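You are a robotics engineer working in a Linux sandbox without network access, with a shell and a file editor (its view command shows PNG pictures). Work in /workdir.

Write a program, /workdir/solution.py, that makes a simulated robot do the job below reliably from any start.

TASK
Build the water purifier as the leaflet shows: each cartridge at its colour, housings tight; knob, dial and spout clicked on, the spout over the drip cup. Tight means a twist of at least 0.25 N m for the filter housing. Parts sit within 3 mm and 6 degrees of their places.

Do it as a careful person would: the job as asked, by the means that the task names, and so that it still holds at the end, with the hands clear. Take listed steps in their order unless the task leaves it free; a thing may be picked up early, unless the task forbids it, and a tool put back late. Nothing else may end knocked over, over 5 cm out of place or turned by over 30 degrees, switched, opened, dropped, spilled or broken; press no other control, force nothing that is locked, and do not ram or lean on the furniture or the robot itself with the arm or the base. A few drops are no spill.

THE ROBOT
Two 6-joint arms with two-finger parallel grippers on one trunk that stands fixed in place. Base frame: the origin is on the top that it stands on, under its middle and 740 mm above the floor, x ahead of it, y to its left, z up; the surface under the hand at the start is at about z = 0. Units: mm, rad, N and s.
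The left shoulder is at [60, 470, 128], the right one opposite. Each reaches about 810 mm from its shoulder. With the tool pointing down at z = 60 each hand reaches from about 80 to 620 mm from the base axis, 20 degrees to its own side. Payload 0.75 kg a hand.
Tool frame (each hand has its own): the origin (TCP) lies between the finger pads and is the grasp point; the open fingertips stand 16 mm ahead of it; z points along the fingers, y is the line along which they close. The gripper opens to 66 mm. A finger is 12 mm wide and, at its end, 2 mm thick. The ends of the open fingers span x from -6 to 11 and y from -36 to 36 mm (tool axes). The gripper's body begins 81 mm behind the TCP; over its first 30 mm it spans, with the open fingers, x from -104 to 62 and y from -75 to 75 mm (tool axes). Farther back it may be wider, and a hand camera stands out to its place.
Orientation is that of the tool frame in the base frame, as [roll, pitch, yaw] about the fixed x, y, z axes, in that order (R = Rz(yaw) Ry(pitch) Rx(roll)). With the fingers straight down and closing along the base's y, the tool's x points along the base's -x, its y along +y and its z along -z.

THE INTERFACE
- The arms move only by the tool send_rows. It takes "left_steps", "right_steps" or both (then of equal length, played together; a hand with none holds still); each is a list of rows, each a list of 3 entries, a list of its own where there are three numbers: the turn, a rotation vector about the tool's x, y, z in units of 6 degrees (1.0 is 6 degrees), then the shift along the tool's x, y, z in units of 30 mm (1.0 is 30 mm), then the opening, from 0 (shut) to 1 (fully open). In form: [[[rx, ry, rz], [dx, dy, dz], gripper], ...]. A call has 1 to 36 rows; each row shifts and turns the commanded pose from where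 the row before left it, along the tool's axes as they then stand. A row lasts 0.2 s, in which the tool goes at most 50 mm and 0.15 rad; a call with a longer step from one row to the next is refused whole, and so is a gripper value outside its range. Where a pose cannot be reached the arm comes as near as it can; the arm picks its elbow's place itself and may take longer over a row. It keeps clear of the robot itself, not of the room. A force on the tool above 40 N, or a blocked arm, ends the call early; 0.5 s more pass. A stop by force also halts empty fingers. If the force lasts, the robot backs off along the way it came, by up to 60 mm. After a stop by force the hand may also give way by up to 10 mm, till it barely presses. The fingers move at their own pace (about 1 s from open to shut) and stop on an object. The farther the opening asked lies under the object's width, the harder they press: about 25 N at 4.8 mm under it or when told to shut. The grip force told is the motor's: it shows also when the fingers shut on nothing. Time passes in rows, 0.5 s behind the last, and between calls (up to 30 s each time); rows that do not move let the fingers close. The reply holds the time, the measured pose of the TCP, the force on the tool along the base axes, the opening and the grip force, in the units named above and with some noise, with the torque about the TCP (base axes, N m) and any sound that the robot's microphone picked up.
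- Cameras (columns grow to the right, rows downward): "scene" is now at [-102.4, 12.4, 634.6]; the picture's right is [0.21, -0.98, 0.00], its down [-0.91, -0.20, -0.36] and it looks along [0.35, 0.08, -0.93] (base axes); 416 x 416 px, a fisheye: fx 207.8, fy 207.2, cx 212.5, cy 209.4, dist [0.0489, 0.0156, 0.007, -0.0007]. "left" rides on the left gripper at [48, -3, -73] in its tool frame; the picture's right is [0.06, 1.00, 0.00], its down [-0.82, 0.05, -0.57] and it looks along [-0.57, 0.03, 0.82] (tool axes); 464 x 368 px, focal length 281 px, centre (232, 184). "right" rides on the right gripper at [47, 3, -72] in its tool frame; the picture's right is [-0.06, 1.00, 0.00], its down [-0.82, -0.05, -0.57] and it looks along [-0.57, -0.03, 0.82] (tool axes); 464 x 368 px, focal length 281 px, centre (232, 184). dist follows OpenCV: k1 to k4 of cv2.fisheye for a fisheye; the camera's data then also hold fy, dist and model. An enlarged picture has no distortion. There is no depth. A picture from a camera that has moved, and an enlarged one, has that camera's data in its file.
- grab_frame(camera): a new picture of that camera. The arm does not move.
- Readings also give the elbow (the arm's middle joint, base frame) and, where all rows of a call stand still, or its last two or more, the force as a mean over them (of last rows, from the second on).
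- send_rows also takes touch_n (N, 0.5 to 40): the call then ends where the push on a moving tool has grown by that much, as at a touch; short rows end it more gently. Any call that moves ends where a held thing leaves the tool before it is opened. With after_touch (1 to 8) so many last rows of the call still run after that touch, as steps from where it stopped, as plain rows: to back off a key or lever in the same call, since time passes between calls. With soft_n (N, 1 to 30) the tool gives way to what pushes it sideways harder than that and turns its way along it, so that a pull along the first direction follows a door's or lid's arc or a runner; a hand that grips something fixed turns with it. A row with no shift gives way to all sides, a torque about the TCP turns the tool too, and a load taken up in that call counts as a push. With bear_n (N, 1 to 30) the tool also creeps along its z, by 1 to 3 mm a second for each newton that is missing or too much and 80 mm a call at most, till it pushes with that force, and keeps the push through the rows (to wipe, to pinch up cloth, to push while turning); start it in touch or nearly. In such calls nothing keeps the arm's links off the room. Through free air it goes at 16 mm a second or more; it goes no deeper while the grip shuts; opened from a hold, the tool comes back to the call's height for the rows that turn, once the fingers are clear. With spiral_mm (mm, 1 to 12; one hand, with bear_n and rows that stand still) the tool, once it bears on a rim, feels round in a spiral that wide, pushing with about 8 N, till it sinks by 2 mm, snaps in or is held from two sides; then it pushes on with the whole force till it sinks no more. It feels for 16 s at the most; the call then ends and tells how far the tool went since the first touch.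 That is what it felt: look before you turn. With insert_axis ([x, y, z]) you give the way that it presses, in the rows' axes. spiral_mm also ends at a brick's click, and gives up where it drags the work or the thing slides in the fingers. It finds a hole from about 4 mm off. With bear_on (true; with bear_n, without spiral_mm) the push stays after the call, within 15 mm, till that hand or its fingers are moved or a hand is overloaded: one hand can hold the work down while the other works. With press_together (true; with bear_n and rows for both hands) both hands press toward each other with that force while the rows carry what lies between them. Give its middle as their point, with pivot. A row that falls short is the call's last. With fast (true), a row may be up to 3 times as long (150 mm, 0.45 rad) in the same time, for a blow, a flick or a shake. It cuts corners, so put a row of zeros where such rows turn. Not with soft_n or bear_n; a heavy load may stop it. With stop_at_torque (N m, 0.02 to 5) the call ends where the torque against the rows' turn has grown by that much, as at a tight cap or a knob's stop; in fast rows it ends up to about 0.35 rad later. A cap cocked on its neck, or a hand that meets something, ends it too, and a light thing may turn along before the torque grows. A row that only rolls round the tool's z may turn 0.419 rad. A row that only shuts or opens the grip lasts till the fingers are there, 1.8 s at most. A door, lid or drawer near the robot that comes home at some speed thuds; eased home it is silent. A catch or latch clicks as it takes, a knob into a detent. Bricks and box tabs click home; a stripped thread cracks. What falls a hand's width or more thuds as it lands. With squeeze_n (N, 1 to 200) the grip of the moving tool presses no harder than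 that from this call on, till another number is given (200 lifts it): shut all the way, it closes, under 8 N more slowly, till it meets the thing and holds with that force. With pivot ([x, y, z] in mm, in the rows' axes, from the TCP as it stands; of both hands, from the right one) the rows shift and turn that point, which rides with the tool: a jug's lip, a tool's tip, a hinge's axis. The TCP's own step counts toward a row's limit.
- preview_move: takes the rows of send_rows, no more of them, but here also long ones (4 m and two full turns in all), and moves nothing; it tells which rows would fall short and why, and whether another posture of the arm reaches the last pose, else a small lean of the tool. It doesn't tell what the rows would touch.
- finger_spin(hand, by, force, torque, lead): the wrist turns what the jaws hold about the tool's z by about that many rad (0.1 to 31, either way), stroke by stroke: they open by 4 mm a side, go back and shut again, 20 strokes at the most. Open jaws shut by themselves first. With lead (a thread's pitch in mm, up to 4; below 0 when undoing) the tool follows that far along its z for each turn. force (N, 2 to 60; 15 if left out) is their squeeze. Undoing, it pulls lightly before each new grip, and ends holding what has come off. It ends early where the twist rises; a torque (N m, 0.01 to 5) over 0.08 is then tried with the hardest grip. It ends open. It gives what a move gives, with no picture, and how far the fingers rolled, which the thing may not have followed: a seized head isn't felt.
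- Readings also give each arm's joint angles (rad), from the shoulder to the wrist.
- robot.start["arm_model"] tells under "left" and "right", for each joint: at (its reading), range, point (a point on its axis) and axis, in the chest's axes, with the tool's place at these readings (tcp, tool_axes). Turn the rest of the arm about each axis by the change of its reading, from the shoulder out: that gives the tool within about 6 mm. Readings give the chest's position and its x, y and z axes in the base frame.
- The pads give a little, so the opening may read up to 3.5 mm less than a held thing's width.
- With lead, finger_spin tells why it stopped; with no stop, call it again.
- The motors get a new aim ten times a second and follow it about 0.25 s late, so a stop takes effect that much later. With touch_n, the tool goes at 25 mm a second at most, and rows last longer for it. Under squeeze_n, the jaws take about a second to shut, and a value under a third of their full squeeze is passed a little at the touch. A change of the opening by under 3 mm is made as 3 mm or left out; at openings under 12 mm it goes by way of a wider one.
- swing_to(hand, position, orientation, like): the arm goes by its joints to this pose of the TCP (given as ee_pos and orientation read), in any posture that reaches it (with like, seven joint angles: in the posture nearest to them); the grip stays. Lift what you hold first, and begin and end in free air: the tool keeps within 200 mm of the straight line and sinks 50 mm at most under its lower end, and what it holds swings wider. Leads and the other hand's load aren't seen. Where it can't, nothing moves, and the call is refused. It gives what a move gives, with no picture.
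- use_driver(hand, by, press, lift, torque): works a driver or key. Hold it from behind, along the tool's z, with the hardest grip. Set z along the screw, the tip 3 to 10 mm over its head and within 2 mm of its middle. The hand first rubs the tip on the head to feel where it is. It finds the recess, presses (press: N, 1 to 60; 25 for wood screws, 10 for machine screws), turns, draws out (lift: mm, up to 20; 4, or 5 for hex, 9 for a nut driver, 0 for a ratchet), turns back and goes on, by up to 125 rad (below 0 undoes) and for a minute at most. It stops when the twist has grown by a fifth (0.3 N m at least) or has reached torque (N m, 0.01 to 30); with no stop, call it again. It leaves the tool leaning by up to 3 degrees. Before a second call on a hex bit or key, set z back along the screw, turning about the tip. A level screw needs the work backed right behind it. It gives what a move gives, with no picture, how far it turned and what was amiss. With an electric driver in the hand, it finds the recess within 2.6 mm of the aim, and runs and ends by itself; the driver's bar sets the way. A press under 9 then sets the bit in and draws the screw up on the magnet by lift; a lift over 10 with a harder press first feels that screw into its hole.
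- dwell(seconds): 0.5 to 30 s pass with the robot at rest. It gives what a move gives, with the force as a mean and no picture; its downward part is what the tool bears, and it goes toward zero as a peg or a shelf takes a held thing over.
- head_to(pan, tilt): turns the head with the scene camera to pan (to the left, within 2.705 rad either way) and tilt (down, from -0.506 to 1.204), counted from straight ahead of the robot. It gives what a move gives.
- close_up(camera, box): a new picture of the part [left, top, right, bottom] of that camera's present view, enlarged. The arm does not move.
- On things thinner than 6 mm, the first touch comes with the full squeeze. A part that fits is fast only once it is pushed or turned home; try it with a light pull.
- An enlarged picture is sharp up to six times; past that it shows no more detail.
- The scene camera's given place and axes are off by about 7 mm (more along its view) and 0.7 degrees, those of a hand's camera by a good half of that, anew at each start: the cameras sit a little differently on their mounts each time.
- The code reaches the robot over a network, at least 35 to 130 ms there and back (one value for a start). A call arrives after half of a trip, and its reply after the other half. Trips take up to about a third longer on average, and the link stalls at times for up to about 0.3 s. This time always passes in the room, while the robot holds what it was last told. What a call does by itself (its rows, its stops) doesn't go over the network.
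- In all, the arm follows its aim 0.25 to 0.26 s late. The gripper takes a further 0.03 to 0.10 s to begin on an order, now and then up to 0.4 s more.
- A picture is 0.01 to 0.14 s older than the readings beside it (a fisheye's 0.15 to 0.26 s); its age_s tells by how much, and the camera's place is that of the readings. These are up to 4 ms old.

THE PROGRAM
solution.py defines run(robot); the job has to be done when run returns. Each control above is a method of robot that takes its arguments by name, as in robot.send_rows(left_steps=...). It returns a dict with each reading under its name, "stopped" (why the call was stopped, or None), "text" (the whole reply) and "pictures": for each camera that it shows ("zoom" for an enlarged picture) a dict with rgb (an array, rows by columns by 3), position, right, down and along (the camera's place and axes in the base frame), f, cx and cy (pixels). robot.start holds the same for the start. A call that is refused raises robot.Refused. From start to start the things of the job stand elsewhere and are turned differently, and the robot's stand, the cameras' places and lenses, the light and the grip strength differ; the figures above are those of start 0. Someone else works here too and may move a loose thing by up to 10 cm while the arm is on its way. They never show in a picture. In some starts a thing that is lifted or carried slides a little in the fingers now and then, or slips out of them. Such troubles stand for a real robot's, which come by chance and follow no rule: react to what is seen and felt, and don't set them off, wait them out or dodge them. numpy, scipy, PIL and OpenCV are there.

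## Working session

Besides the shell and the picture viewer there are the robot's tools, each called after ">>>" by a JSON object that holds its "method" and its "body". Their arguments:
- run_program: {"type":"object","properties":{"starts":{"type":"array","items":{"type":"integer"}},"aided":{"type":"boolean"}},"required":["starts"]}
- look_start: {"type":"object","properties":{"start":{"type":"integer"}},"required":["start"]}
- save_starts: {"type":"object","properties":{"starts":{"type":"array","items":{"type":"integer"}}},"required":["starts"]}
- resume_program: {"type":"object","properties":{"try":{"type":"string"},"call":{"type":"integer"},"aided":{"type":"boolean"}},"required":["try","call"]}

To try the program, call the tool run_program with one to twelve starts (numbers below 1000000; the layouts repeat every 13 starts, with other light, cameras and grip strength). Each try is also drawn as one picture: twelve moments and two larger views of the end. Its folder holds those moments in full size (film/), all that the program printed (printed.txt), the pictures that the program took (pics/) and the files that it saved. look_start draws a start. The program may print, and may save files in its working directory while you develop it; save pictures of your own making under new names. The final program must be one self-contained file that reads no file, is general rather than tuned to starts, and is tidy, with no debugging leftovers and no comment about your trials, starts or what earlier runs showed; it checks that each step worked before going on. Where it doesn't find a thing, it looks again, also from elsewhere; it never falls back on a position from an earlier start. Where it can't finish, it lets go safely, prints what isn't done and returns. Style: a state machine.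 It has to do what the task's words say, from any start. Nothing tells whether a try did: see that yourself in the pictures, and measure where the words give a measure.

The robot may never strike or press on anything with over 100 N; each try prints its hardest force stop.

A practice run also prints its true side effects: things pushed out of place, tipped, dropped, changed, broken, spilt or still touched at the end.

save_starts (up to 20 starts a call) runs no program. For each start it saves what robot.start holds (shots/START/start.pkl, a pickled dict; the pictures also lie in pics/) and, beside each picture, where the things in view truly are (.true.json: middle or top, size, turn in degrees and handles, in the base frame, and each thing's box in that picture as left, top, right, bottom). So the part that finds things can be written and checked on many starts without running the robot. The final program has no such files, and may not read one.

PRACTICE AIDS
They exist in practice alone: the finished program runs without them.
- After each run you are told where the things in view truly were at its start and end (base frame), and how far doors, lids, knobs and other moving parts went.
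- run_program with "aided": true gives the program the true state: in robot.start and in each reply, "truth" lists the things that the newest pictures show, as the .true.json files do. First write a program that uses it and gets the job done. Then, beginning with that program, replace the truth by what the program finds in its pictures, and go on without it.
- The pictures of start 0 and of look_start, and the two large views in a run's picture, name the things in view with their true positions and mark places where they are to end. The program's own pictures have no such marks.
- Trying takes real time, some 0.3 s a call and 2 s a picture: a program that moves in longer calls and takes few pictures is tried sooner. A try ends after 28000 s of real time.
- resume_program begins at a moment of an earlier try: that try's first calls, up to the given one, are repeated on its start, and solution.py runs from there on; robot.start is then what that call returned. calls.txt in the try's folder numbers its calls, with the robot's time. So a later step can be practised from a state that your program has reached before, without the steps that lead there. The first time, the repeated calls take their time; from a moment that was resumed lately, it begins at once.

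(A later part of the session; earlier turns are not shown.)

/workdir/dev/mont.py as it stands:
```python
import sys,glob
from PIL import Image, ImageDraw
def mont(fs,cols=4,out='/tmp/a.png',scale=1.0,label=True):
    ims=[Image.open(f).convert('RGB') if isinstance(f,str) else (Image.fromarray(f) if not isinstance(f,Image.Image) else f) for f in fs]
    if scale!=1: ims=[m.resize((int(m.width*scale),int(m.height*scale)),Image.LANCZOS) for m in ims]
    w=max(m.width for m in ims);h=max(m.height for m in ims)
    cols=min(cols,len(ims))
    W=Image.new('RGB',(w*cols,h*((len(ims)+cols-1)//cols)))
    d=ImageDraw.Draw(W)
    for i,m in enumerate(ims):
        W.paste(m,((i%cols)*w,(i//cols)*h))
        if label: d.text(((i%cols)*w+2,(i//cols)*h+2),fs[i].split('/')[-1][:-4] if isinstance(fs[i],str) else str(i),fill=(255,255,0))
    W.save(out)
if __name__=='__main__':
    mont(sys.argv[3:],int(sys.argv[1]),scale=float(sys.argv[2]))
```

View /tmp/a.png

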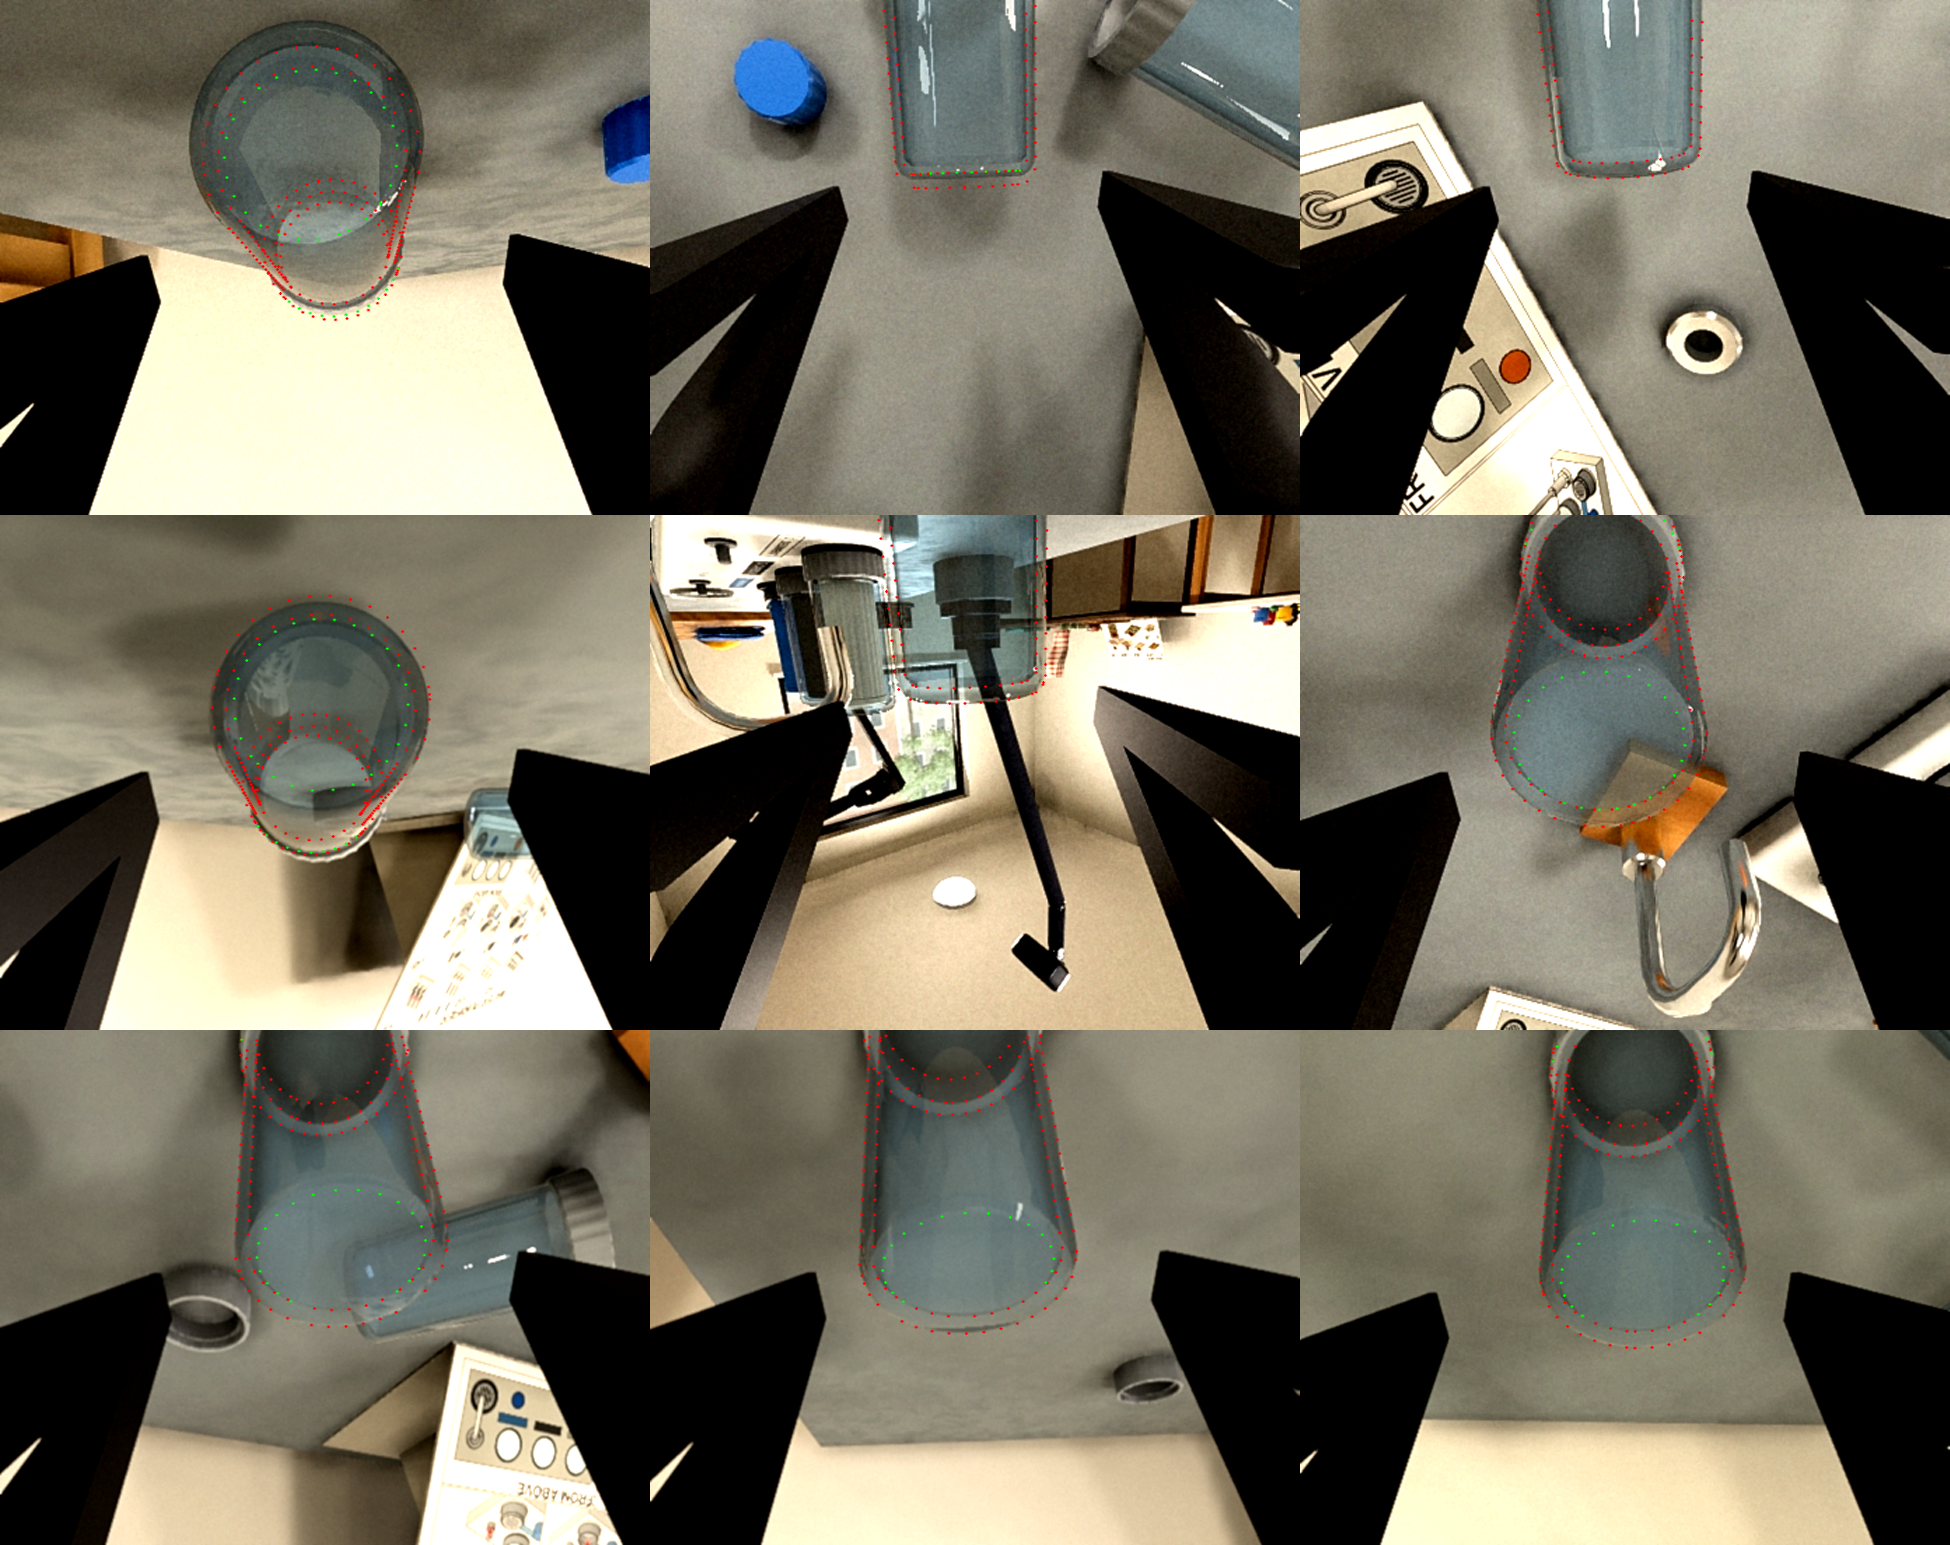

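```bash
cd /workdir/runs; for d in 028_start14 028_start15 029_start35 029_start27 029_start29 029_start30; do echo "== $d"; grep -h "^base found\|^PLAN" $d/log.txt | cut -c1-130 | sed 's/ from .*//' | head -22; done
```

```text
== 028_start14
PLAN sealing ring 1 left merit 1.99 (array([390., -40.]), np.float64(0.0)) leans 0 0
PLAN sealing ring 1 right merit 1.57 seat leans 1 0
base found 0.19 vis 0.18 [-0.07  0.05  0.33 -1.22 -0.03  0.56] sd [0.15 0.24 0.35]
base found 0.19 vis 0.17 [ 0.01  0.04  0.21 -1.07  0.35  0.91] sd [0.15 0.24 0.33]
base found 0.21 vis 0.17 [-0.02  0.05  0.35 -0.75  0.08  0.52] sd [0.14 0.22 0.31]
PLAN sealing ring 1 right merit 1.55 seat leans 1 0
base found 0.19 vis 0.18 [-0.04  0.04  0.2  -1.16  0.13  0.54] sd [0.15 0.23 0.34]
base found 0.22 vis 0.19 [ 0.01 -0.01  0.55 -1.15 -0.28  0.58] sd [0.13 0.23 0.32]
base found 0.21 vis 0.20 [-0.04 -0.02  0.6  -1.22 -0.11  0.49] sd [0.14 0.23 0.34]
PLAN sealing ring 1 right merit 1.56 seat leans 1 0
PLAN sealing ring 1 right merit 1.51 seat leans 0 0
base found 0.21 vis 0.17 [-0.06  0.07  0.29 -1.07  0.17  0.57] sd [0.15 0.23 0.33]
== 028_start15
PLAN sealing ring 1 left merit 1.70 seat leans 0 0
base found 0.59 vis 0.11 [ 0.    0.02 -0.02  0.46 -0.45  0.6 ] sd [0.16 0.43 0.48]
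PLAN sealing ring 2 left merit 1.70 seat leans 0 0
base found 0.57 vis 0.13 [ 0.03 -0.02 -0.06  0.17  0.3   0.63] sd [0.12 0.27 0.32]
PLAN sealing ring 3 left merit 1.30 seat leans 0 0
base found 0.99 vis 0.15 [-0.02 -0.01 -0.   -0.2   0.22  0.08] sd [0.1  0.24 0.39]
PLAN sealing ring 3 left merit 1.29 seat leans 0 0
base found 0.90 vis 0.15 [ 0.08 -0.03  0.06  0.04  0.41 -0.04] sd [0.08 0.12 0.18]
PLAN sealing ring 3 left merit 1.29 seat leans 0 0
PLAN sealing ring 3 left merit 1.29 seat leans 0 0
base found 0.78 vis 0.18 [-0.03 -0.01 -0.01 -0.11  0.07  0.26] sd [0.1  0.24 0.38]
base found 0.82 vis 0.18 [-0.02 -0.    0.01 -0.03  0.33 -0.04] sd [0.08 0.14 0.21]
PLAN sealing ring 3 left merit 1.29 seat leans 0 0
base found 0.72 vis 0.17 [-0.07  0.01 -0.07 -0.25  0.27  0.12] sd [0.09 0.17 0.32]
== 029_start35
PLAN sealing ring 1 left merit 0.85 seat leans 0 0
PLAN sealing ring 1 left merit 0.85 seat leans 0 0
base found 0.21 vis 0.21 [ 0.09  0.01  0.24 -0.6  -0.09  0.6 ] sd [0.25 0.1  0.34]
PLAN sealing ring 1 left merit 0.85 seat leans 0 0
base found 0.21 vis 0.23 [ 0.09 -0.    0.18 -0.64  0.1   0.54] sd [0.24 0.1  0.32]
base found 0.21 vis 0.21 [ 0.08  0.03  0.14 -0.67  0.04  0.54] sd [0.24 0.1  0.31]
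== 029_start27
PLAN sealing ring 1 left merit 1.56 (array([390., -60.]), np.float64(0.0)) leans 8 8
PLAN sealing ring 1 right merit 1.18 seat leans 1 0
base found 0.92 vis 0.13 [ 0.   -0.04  0.03 -0.92  0.62  0.34] sd [0.23 0.12 0.33]
PLAN sealing ring 2 left merit 0.69 seat leans 0 0
base found 0.80 vis 0.18 [-0.05 -0.   -0.02 -0.51 -0.45 -0.03] sd [0.1  0.08 0.12]
PLAN sealing ring 3 left merit 0.96 seat leans 0 0
base found 0.87 vis 0.15 [ 0.05 -0.09  0.01 -0.94 -0.13  0.44] sd [0.19 0.11 0.28]
PLAN sediment cartridge right merit 2.14 seat leans 16 16
base found 0.65 vis 0.07 [ 0.   -0.07  0.25 -2.13  1.08  0.1 ] sd [0.24 0.31 0.51]
PLAN carbon cartridge right merit 2.00 seat leans 16 16
base found 0.59 vis 0.19 [-0.09  0.07 -0.29 -1.33  1.25  0.07] sd [0.13 0.23 0.36]
PLAN membrane cartridge right merit 1.82 seat leans 17 16
base found 0.71 vis 0.14 [-0.08  0.21 -0.29  0.22  0.8  -0.82] sd [0.22 0.36 0.47]
PLAN filter housing 2 right merit 1.44 seat leans 53 37
base found 0.77 vis 0.38 [-0.12  0.21 -0.05  0.34 -0.09 -0.38] sd [0.11 0.2  0.34]
PLAN filter housing 1 right merit 1.01 seat leans 26 65
base found 0.00 vis 0.00 [0. 0. 0. 0. 0. 0.] sd [1.2  1.2  0.71]
PLAN filter housing 3 right merit 1.29 (array([ 230., -320.]), np.float64(0.0)) leans 20 75
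PLAN filter housing 3 right merit 1.56 seat leans 16 16
base found 0.74 vis 0.03 [ 0.02  0.02 -0.18  1.32  0.17  0.06] sd [0.45 0.54 0.67]
PLAN filter housing 3 left merit 1.62 seat leans 26 24
base found 0.75 vis 0.41 [ 0.03  0.08 -0.01  0.14  0.32 -0.34] sd [0.13 0.17 0.39]
== 029_start29
PLAN sealing ring 1 left merit 0.31 seat leans 8 8
base found 0.93 vis 0.13 [ 0.08 -0.    0.15 -0.73  1.12 -0.55] sd [0.14 0.13 0.27]
PLAN sealing ring 2 left merit 1.17 seat leans 0 0
base found 0.81 vis 0.16 [ 0.02  0.02  0.07  0.25  0.85 -0.61] sd [0.1  0.13 0.13]
PLAN sealing ring 3 left merit 1.45 seat leans 0 0
base found 0.81 vis 0.09 [-0.04 -0.02  0.21  0.26  1.03  0.25] sd [0.1  0.19 0.29]
PLAN sediment cartridge right merit 1.47 seat leans 36 37
base found 0.83 vis 0.17 [ 0.02  0.05 -0.01  1.11 -1.21 -0.15] sd [0.27 0.21 0.55]
PLAN carbon cartridge right merit 1.75 seat leans 31 31
base found 0.85 vis 0.25 [ 0.03 -0.05  0.01  0.24 -0.69  0.46] sd [0.24 0.11 0.33]
PLAN membrane cartridge right merit 1.91 seat leans 24 24
base found 0.83 vis 0.07 [ 0.04  0.04 -0.12 -1.38  0.4  -0.22] sd [0.29 0.48 0.62]
PLAN filter housing 2 right merit 1.41 seat leans 24 24
base found 0.00 vis 0.00 [0. 0. 0. 0. 0. 0.] sd [1.2  1.2  0.71]
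PLAN filter housing 2 right merit 1.28 seat leans 54 37
PLAN filter housing 2 right merit 1.29 seat leans 55 37
base found 0.75 vis 0.32 [ 0.04  0.01 -0.03 -0.54 -0.98 -0.13] sd [0.25 0.18 0.56]
PLAN filter housing 2 right merit 1.42 seat leans 31 31
base found 0.00 vis 0.00 [0. 0. 0. 0. 0. 0.] sd [1.2  1.2  0.71]
base found 0.00 vis 0.00 [0. 0. 0. 0. 0. 0.] sd [1.2  1.2  0.71]
PLAN filter housing 2 right merit 1.26 seat leans 43 48
== 029_start30
PLAN sealing ring 1 left merit 1.45 seat leans 0 0
base found 0.96 vis 0.14 [ 0.   -0.    0.11 -0.4   0.51 -0.04] sd [0.07 0.11 0.23]
PLAN sealing ring 2 left merit 1.05 seat leans 8 8
base found 0.89 vis 0.24 [-0.02 -0.01 -0.01 -0.67  0.57 -0.11] sd [0.07 0.12 0.19]
PLAN sealing ring 3 left merit 1.94 (array([210.,   0.]), np.float64(0.0)) leans 0 0
PLAN sealing ring 3 right merit 1.35 seat leans 0 0
PLAN sealing ring 3 right merit 1.43 seat leans 0 0
base found 0.99 vis 0.10 [-0.04 -0.07  0.01  0.54  1.05  0.67] sd [0.08 0.24 0.32]
PLAN sediment cartridge right merit 1.89 seat leans 30 31
base found 0.76 vis 0.21 [-0.01 -0.03 -0.05 -1.13 -0.49  0.62] sd [0.26 0.28 0.47]
PLAN carbon cartridge right merit 2.23 seat leans 16 16
base found 0.78 vis 0.21 [ 0.01 -0.04  0.02 -1.33  0.58  0.29] sd [0.2  0.35 0.44]
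PLAN membrane cartridge right merit 2.39 seat leans 0 0
base found 0.85 vis 0.20 [-0.13 -0.08  0.02  0.05  1.54  0.21] sd [0.11 0.29 0.46]
PLAN filter housing 2 right merit 1.88 seat leans 24 24
base found 0.63 vis 0.04 [ 0.03  0.01  0.15 -1.86  0.95  0.24] sd [0.53 0.64 0.66]
PLAN filter housing 2 right merit 1.46 seat leans 54 37
base found 0.70 vis 0.46 [ 0.05  0.02  0.21 -1.58 -0.15  0.32] sd [0.13 0.19 0.41]
base found 0.71 vis 0.45 [ 0.08  0.01  0.19 -1.58 -0.11  0.36] sd [0.12 0.19 0.41]
PLAN filter housing 2 right merit 1.88 seat leans 24 24
base found 0.63 vis 0.02 [ 0.03  0.01  0.13 -1.55  0.88  0.2 ] sd [0.59 0.64 0.66]
PLAN filter housing 2 right merit 1.88 seat leans 24 24
```

```bash
cd /workdir/runs; python3 ../dev/mont.py 2 1.3 $(ls 028_start14/v*_base.jpg | head -1) $(ls 029_start35/v*_base.jpg | head -1) $(ls 028_start15/v*_base.jpg | head -1) $(ls 029_start27/v*_base.jpg | sed -n 4p)
```

```text
(no output)
```

View /tmp/a.png

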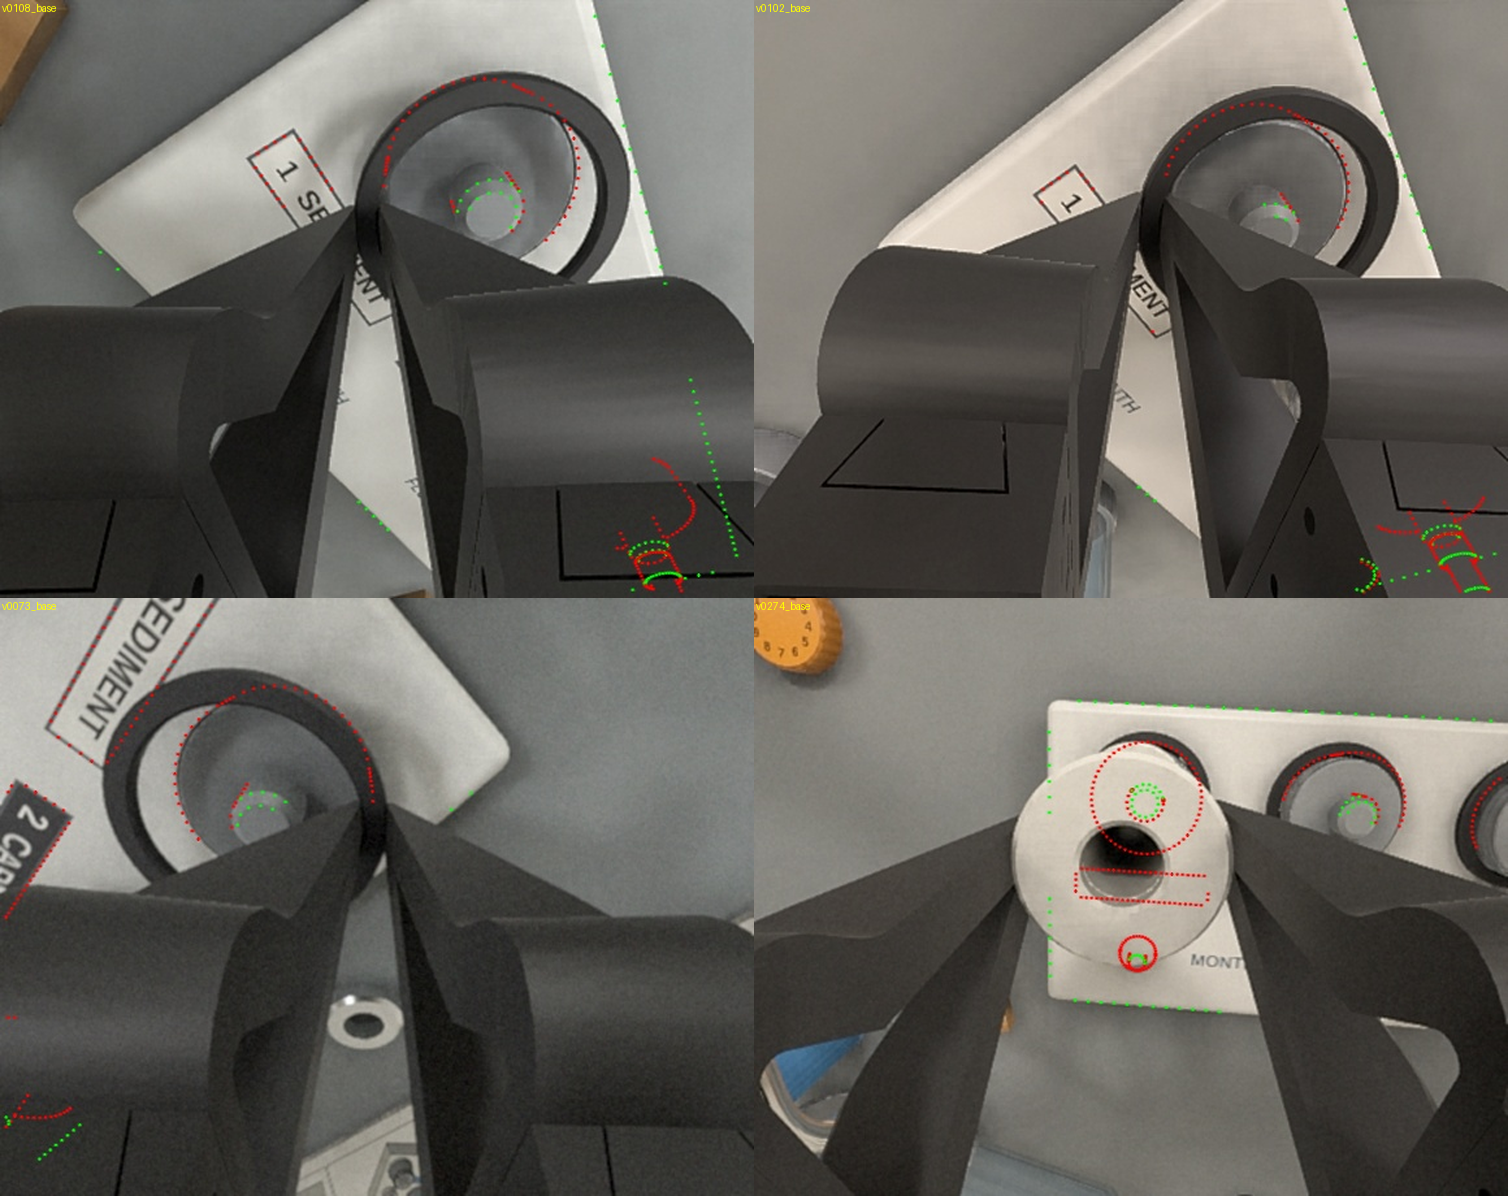

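```bash
cd /workdir/runs; grep -n "PLAN drip grille" 029_start27/log.txt | head -1; awk '/PLAN month dial/,0' 029_start27/log.txt | cut -c1-230 | head -70; python3 ../dev/mont.py 3 1 $(ls 029_start27/v*_grip.jpg | tail -18 | head -6)
```

```text
503:PLAN drip grille left merit 2.17 seat leans 0 0 from [506.37 212.9   -0.07] truth [ 1.3  0.6 -0.6  0.   0. ]
PLAN month dial right merit 1.91 seat leans 16 16 from [ 130.52 -288.72    0.  ] truth [-2.3  2.3  0.   0.   0. ]
-- 664 approach 1165 real 1684
-- 666 locate 1173 real 1688
sight month dial found 0.74 vis 1.00 [ 0.03  0.05  0.   -1.51 -0.31 -0.39] truth [-3.8  2.  -0.4  0.   0. ]
-- 668 grasp 1173 real 1689
grasp err 0.9 opening 38.6 force 32.9 shift [-0.05  0.57  0.  ]
-- 671 lift 1179 real 1693
grip [0.78 0.71 0.79] vis 0.75 [ 0.24  0.4   0.09  0.53 -0.31  0.47] opening 38.6 truth [-4.6  1.8 -0.6  0.4  0. ] before [-3.9  2.  -0.3  0.2  0. ]
-- 674 bring 1182 real 1697
-- 675 align 1189 real 1705
grip [0.69 0.69 0.62] vis 0.75 [ 0.24  0.    0.04 -0.17  0.35 -0.38] opening 38.6 truth [-2.9  0.7 -1.1  0.3  1. ] before [-3.4  0.6 -1.4  0.1  1. ]
base found 0.95 vis 0.08 [ 0.    0.02  0.   -1.37  0.34  0.3 ] sd [0.11 0.21 0.45]
aligned 0.4 [-0.18  0.1  12.66]
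-- 681 insert 1194 real 1712
down to 4 [-0.03  0.33  6.03] [1.2, 1.3, 2.0]
down to 4 [-0.19 -0.34  3.7 ] [0.6, 1.1, -2.2]
-- 683 click 1198 real 1719
   ! 684 None ['heard: snap']
press 25 None [-0.48  0.8  -2.88] [0.7, 0.7, -1.5] ['snap']
-- 685 release 1201 real 1727
-- 687 inspect 1204 real 1730
sight month dial found 0.71 vis 1.00 [ 0.2   0.42 -0.   -0.03 -0.13 -1.36] truth [-2.4  0.1 -1.1  0.5  0. ]
TRUTH month dial [-115.  -44.] z[29.0, 43.0] tilt 0 yaw -51 base [243.0, -8.0, 28.0] 87.0
-- 689 choose 1204 real 1731
-- 689 survey 1204 real 1731
head base 0.84 0.23 [-0.09  0.3  -0.18 -0.44  0.33 -0.33]
-- 698 plan 1209 real 1741
PLAN flow knob right merit 2.00 seat leans 24 24 from [ 481.13 -378.63    0.01] truth [-2.7  0.4  0.   0.   0. ]
-- 698 approach 1209 real 1742
-- 700 locate 1216 real 1745
sight flow knob found 0.70 vis 1.00 [ 0.16 -0.08 -0.   -2.02 -2.13 -1.83] truth [-4.7 -1.8 -1.8  0.2  0. ]
-- 702 grasp 1216 real 1746
grasp err 1.0 opening 28.4 force 32.9 shift [-0.95  0.31  0.48]
-- 706 lift 1224 real 1751
grip [0.72 0.65 0.67] vis 0.65 [-0.05  0.46 -0.01 -0.31 -0.39  0.66] opening 28.4 truth [-4.1 -1.4 -2.7  0.7  0. ] before [-4.3 -1.1 -2.   0.4  0. ]
-- 709 bring 1226 real 1755
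-- 710 align 1231 real 1760
grip [0.72 0.61 0.61] vis 0.64 [ 0.04  0.56  0.01 -0.66  0.19  0.08] opening 28.4 truth [-1.2  0.3 -0.2  0.6  1. ] before [-1.8  0.5  0.1  0.4  1. ]
base found 0.86 vis 0.16 [-0.14  0.05  0.08 -0.87 -0.17 -1.7 ] sd [0.08 0.14 0.25]
aligned 2.0 [-0.05 -1.27 11.39]
-- 722 insert 1246 real 1779
down to 4 [-0.02 -0.01  5.88] [-1.7, 0.3, -0.5]
down to 4 [0.15 0.11 2.85] [1.4, 2.5, -0.6]
-- 724 click 1250 real 1788
   ! 725 None ['heard: snap']
press 25 None [-0.06  0.74  1.01] [1.8, 2.9, -1.3] ['snap']
-- 726 release 1253 real 1797
-- 728 inspect 1256 real 1800
sight flow knob found 0.77 vis 1.00 [ 1.46 -0.15  0.    0.92  0.62  1.33] truth [-1.5 -0.1 -0.4  1.3  0. ]
TRUTH flow knob [ 49. -44.] z[29.0, 49.0] tilt 0 yaw -8 base [243.0, -8.0, 28.0] 87.0
-- 730 choose 1256 real 1801
-- 730 survey 1256 real 1801
head base 0.84 0.23 [-0.09  0.29 -0.2  -0.42  0.35 -0.32]
-- 739 plan 1262 real 1812
PLAN drip cup right merit 1.09 seat leans 43 43 from [ 201.25 -436.63   -0.02] truth [-3.3  2.5 -0.   0.1  0. ]
-- 739 approach 1262 real 1812
-- 741 locate 1268 real 1815
sight drip cup found 0.70 vis 0.96 [-0.17  0.29 -0.   -1.05 -2.83 -2.98] truth [-4.2 -0.3 -3.   0.3  0. ]
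-- 743 grasp 1268 real 1816
grasp err 0.9 opening 52.8 force 33.0 shift [ 0.02  0.36 -0.  ]
-- 748 lift 1278 real 1824
grip [0.71 0.72 0.72] vis 0.84 [ 0.38 -0.42  0.35  0.29 -0.3  -0.5 ] opening 52.8 truth [-4.5  0.1 -2.6  0.8  1. ] before [-4.6  0.4 -3.2  0.2  1. ]
-- 751 bring 1280 real 1828
-- 752 align 1288 real 1836
grip [0.69 0.48 0.68] vis 0.84 [-0.85  0.25 -0.76 -0.35  0.08  0.27] opening 52.8 truth [-0.7 -0.  -2.3  1.2  1. ] before [-0.9 -0.  -1.9  0.1  1. ]
base found 0.84 vis 0.13 [ 0.03  0.06 -0.25  0.05 -0.34 -1.13] sd [0.15 0.2  0.28]
aligned 1.4 [1.23 0.35 8.36]
-- 764 insert 1302 real 1856
down to -2 [0.14 0.3  1.05] [-5.7, -5.7, -1.2]
down to -2 [0.26 0.11 0.24] [-4.1, -3.2, -1.8]
```

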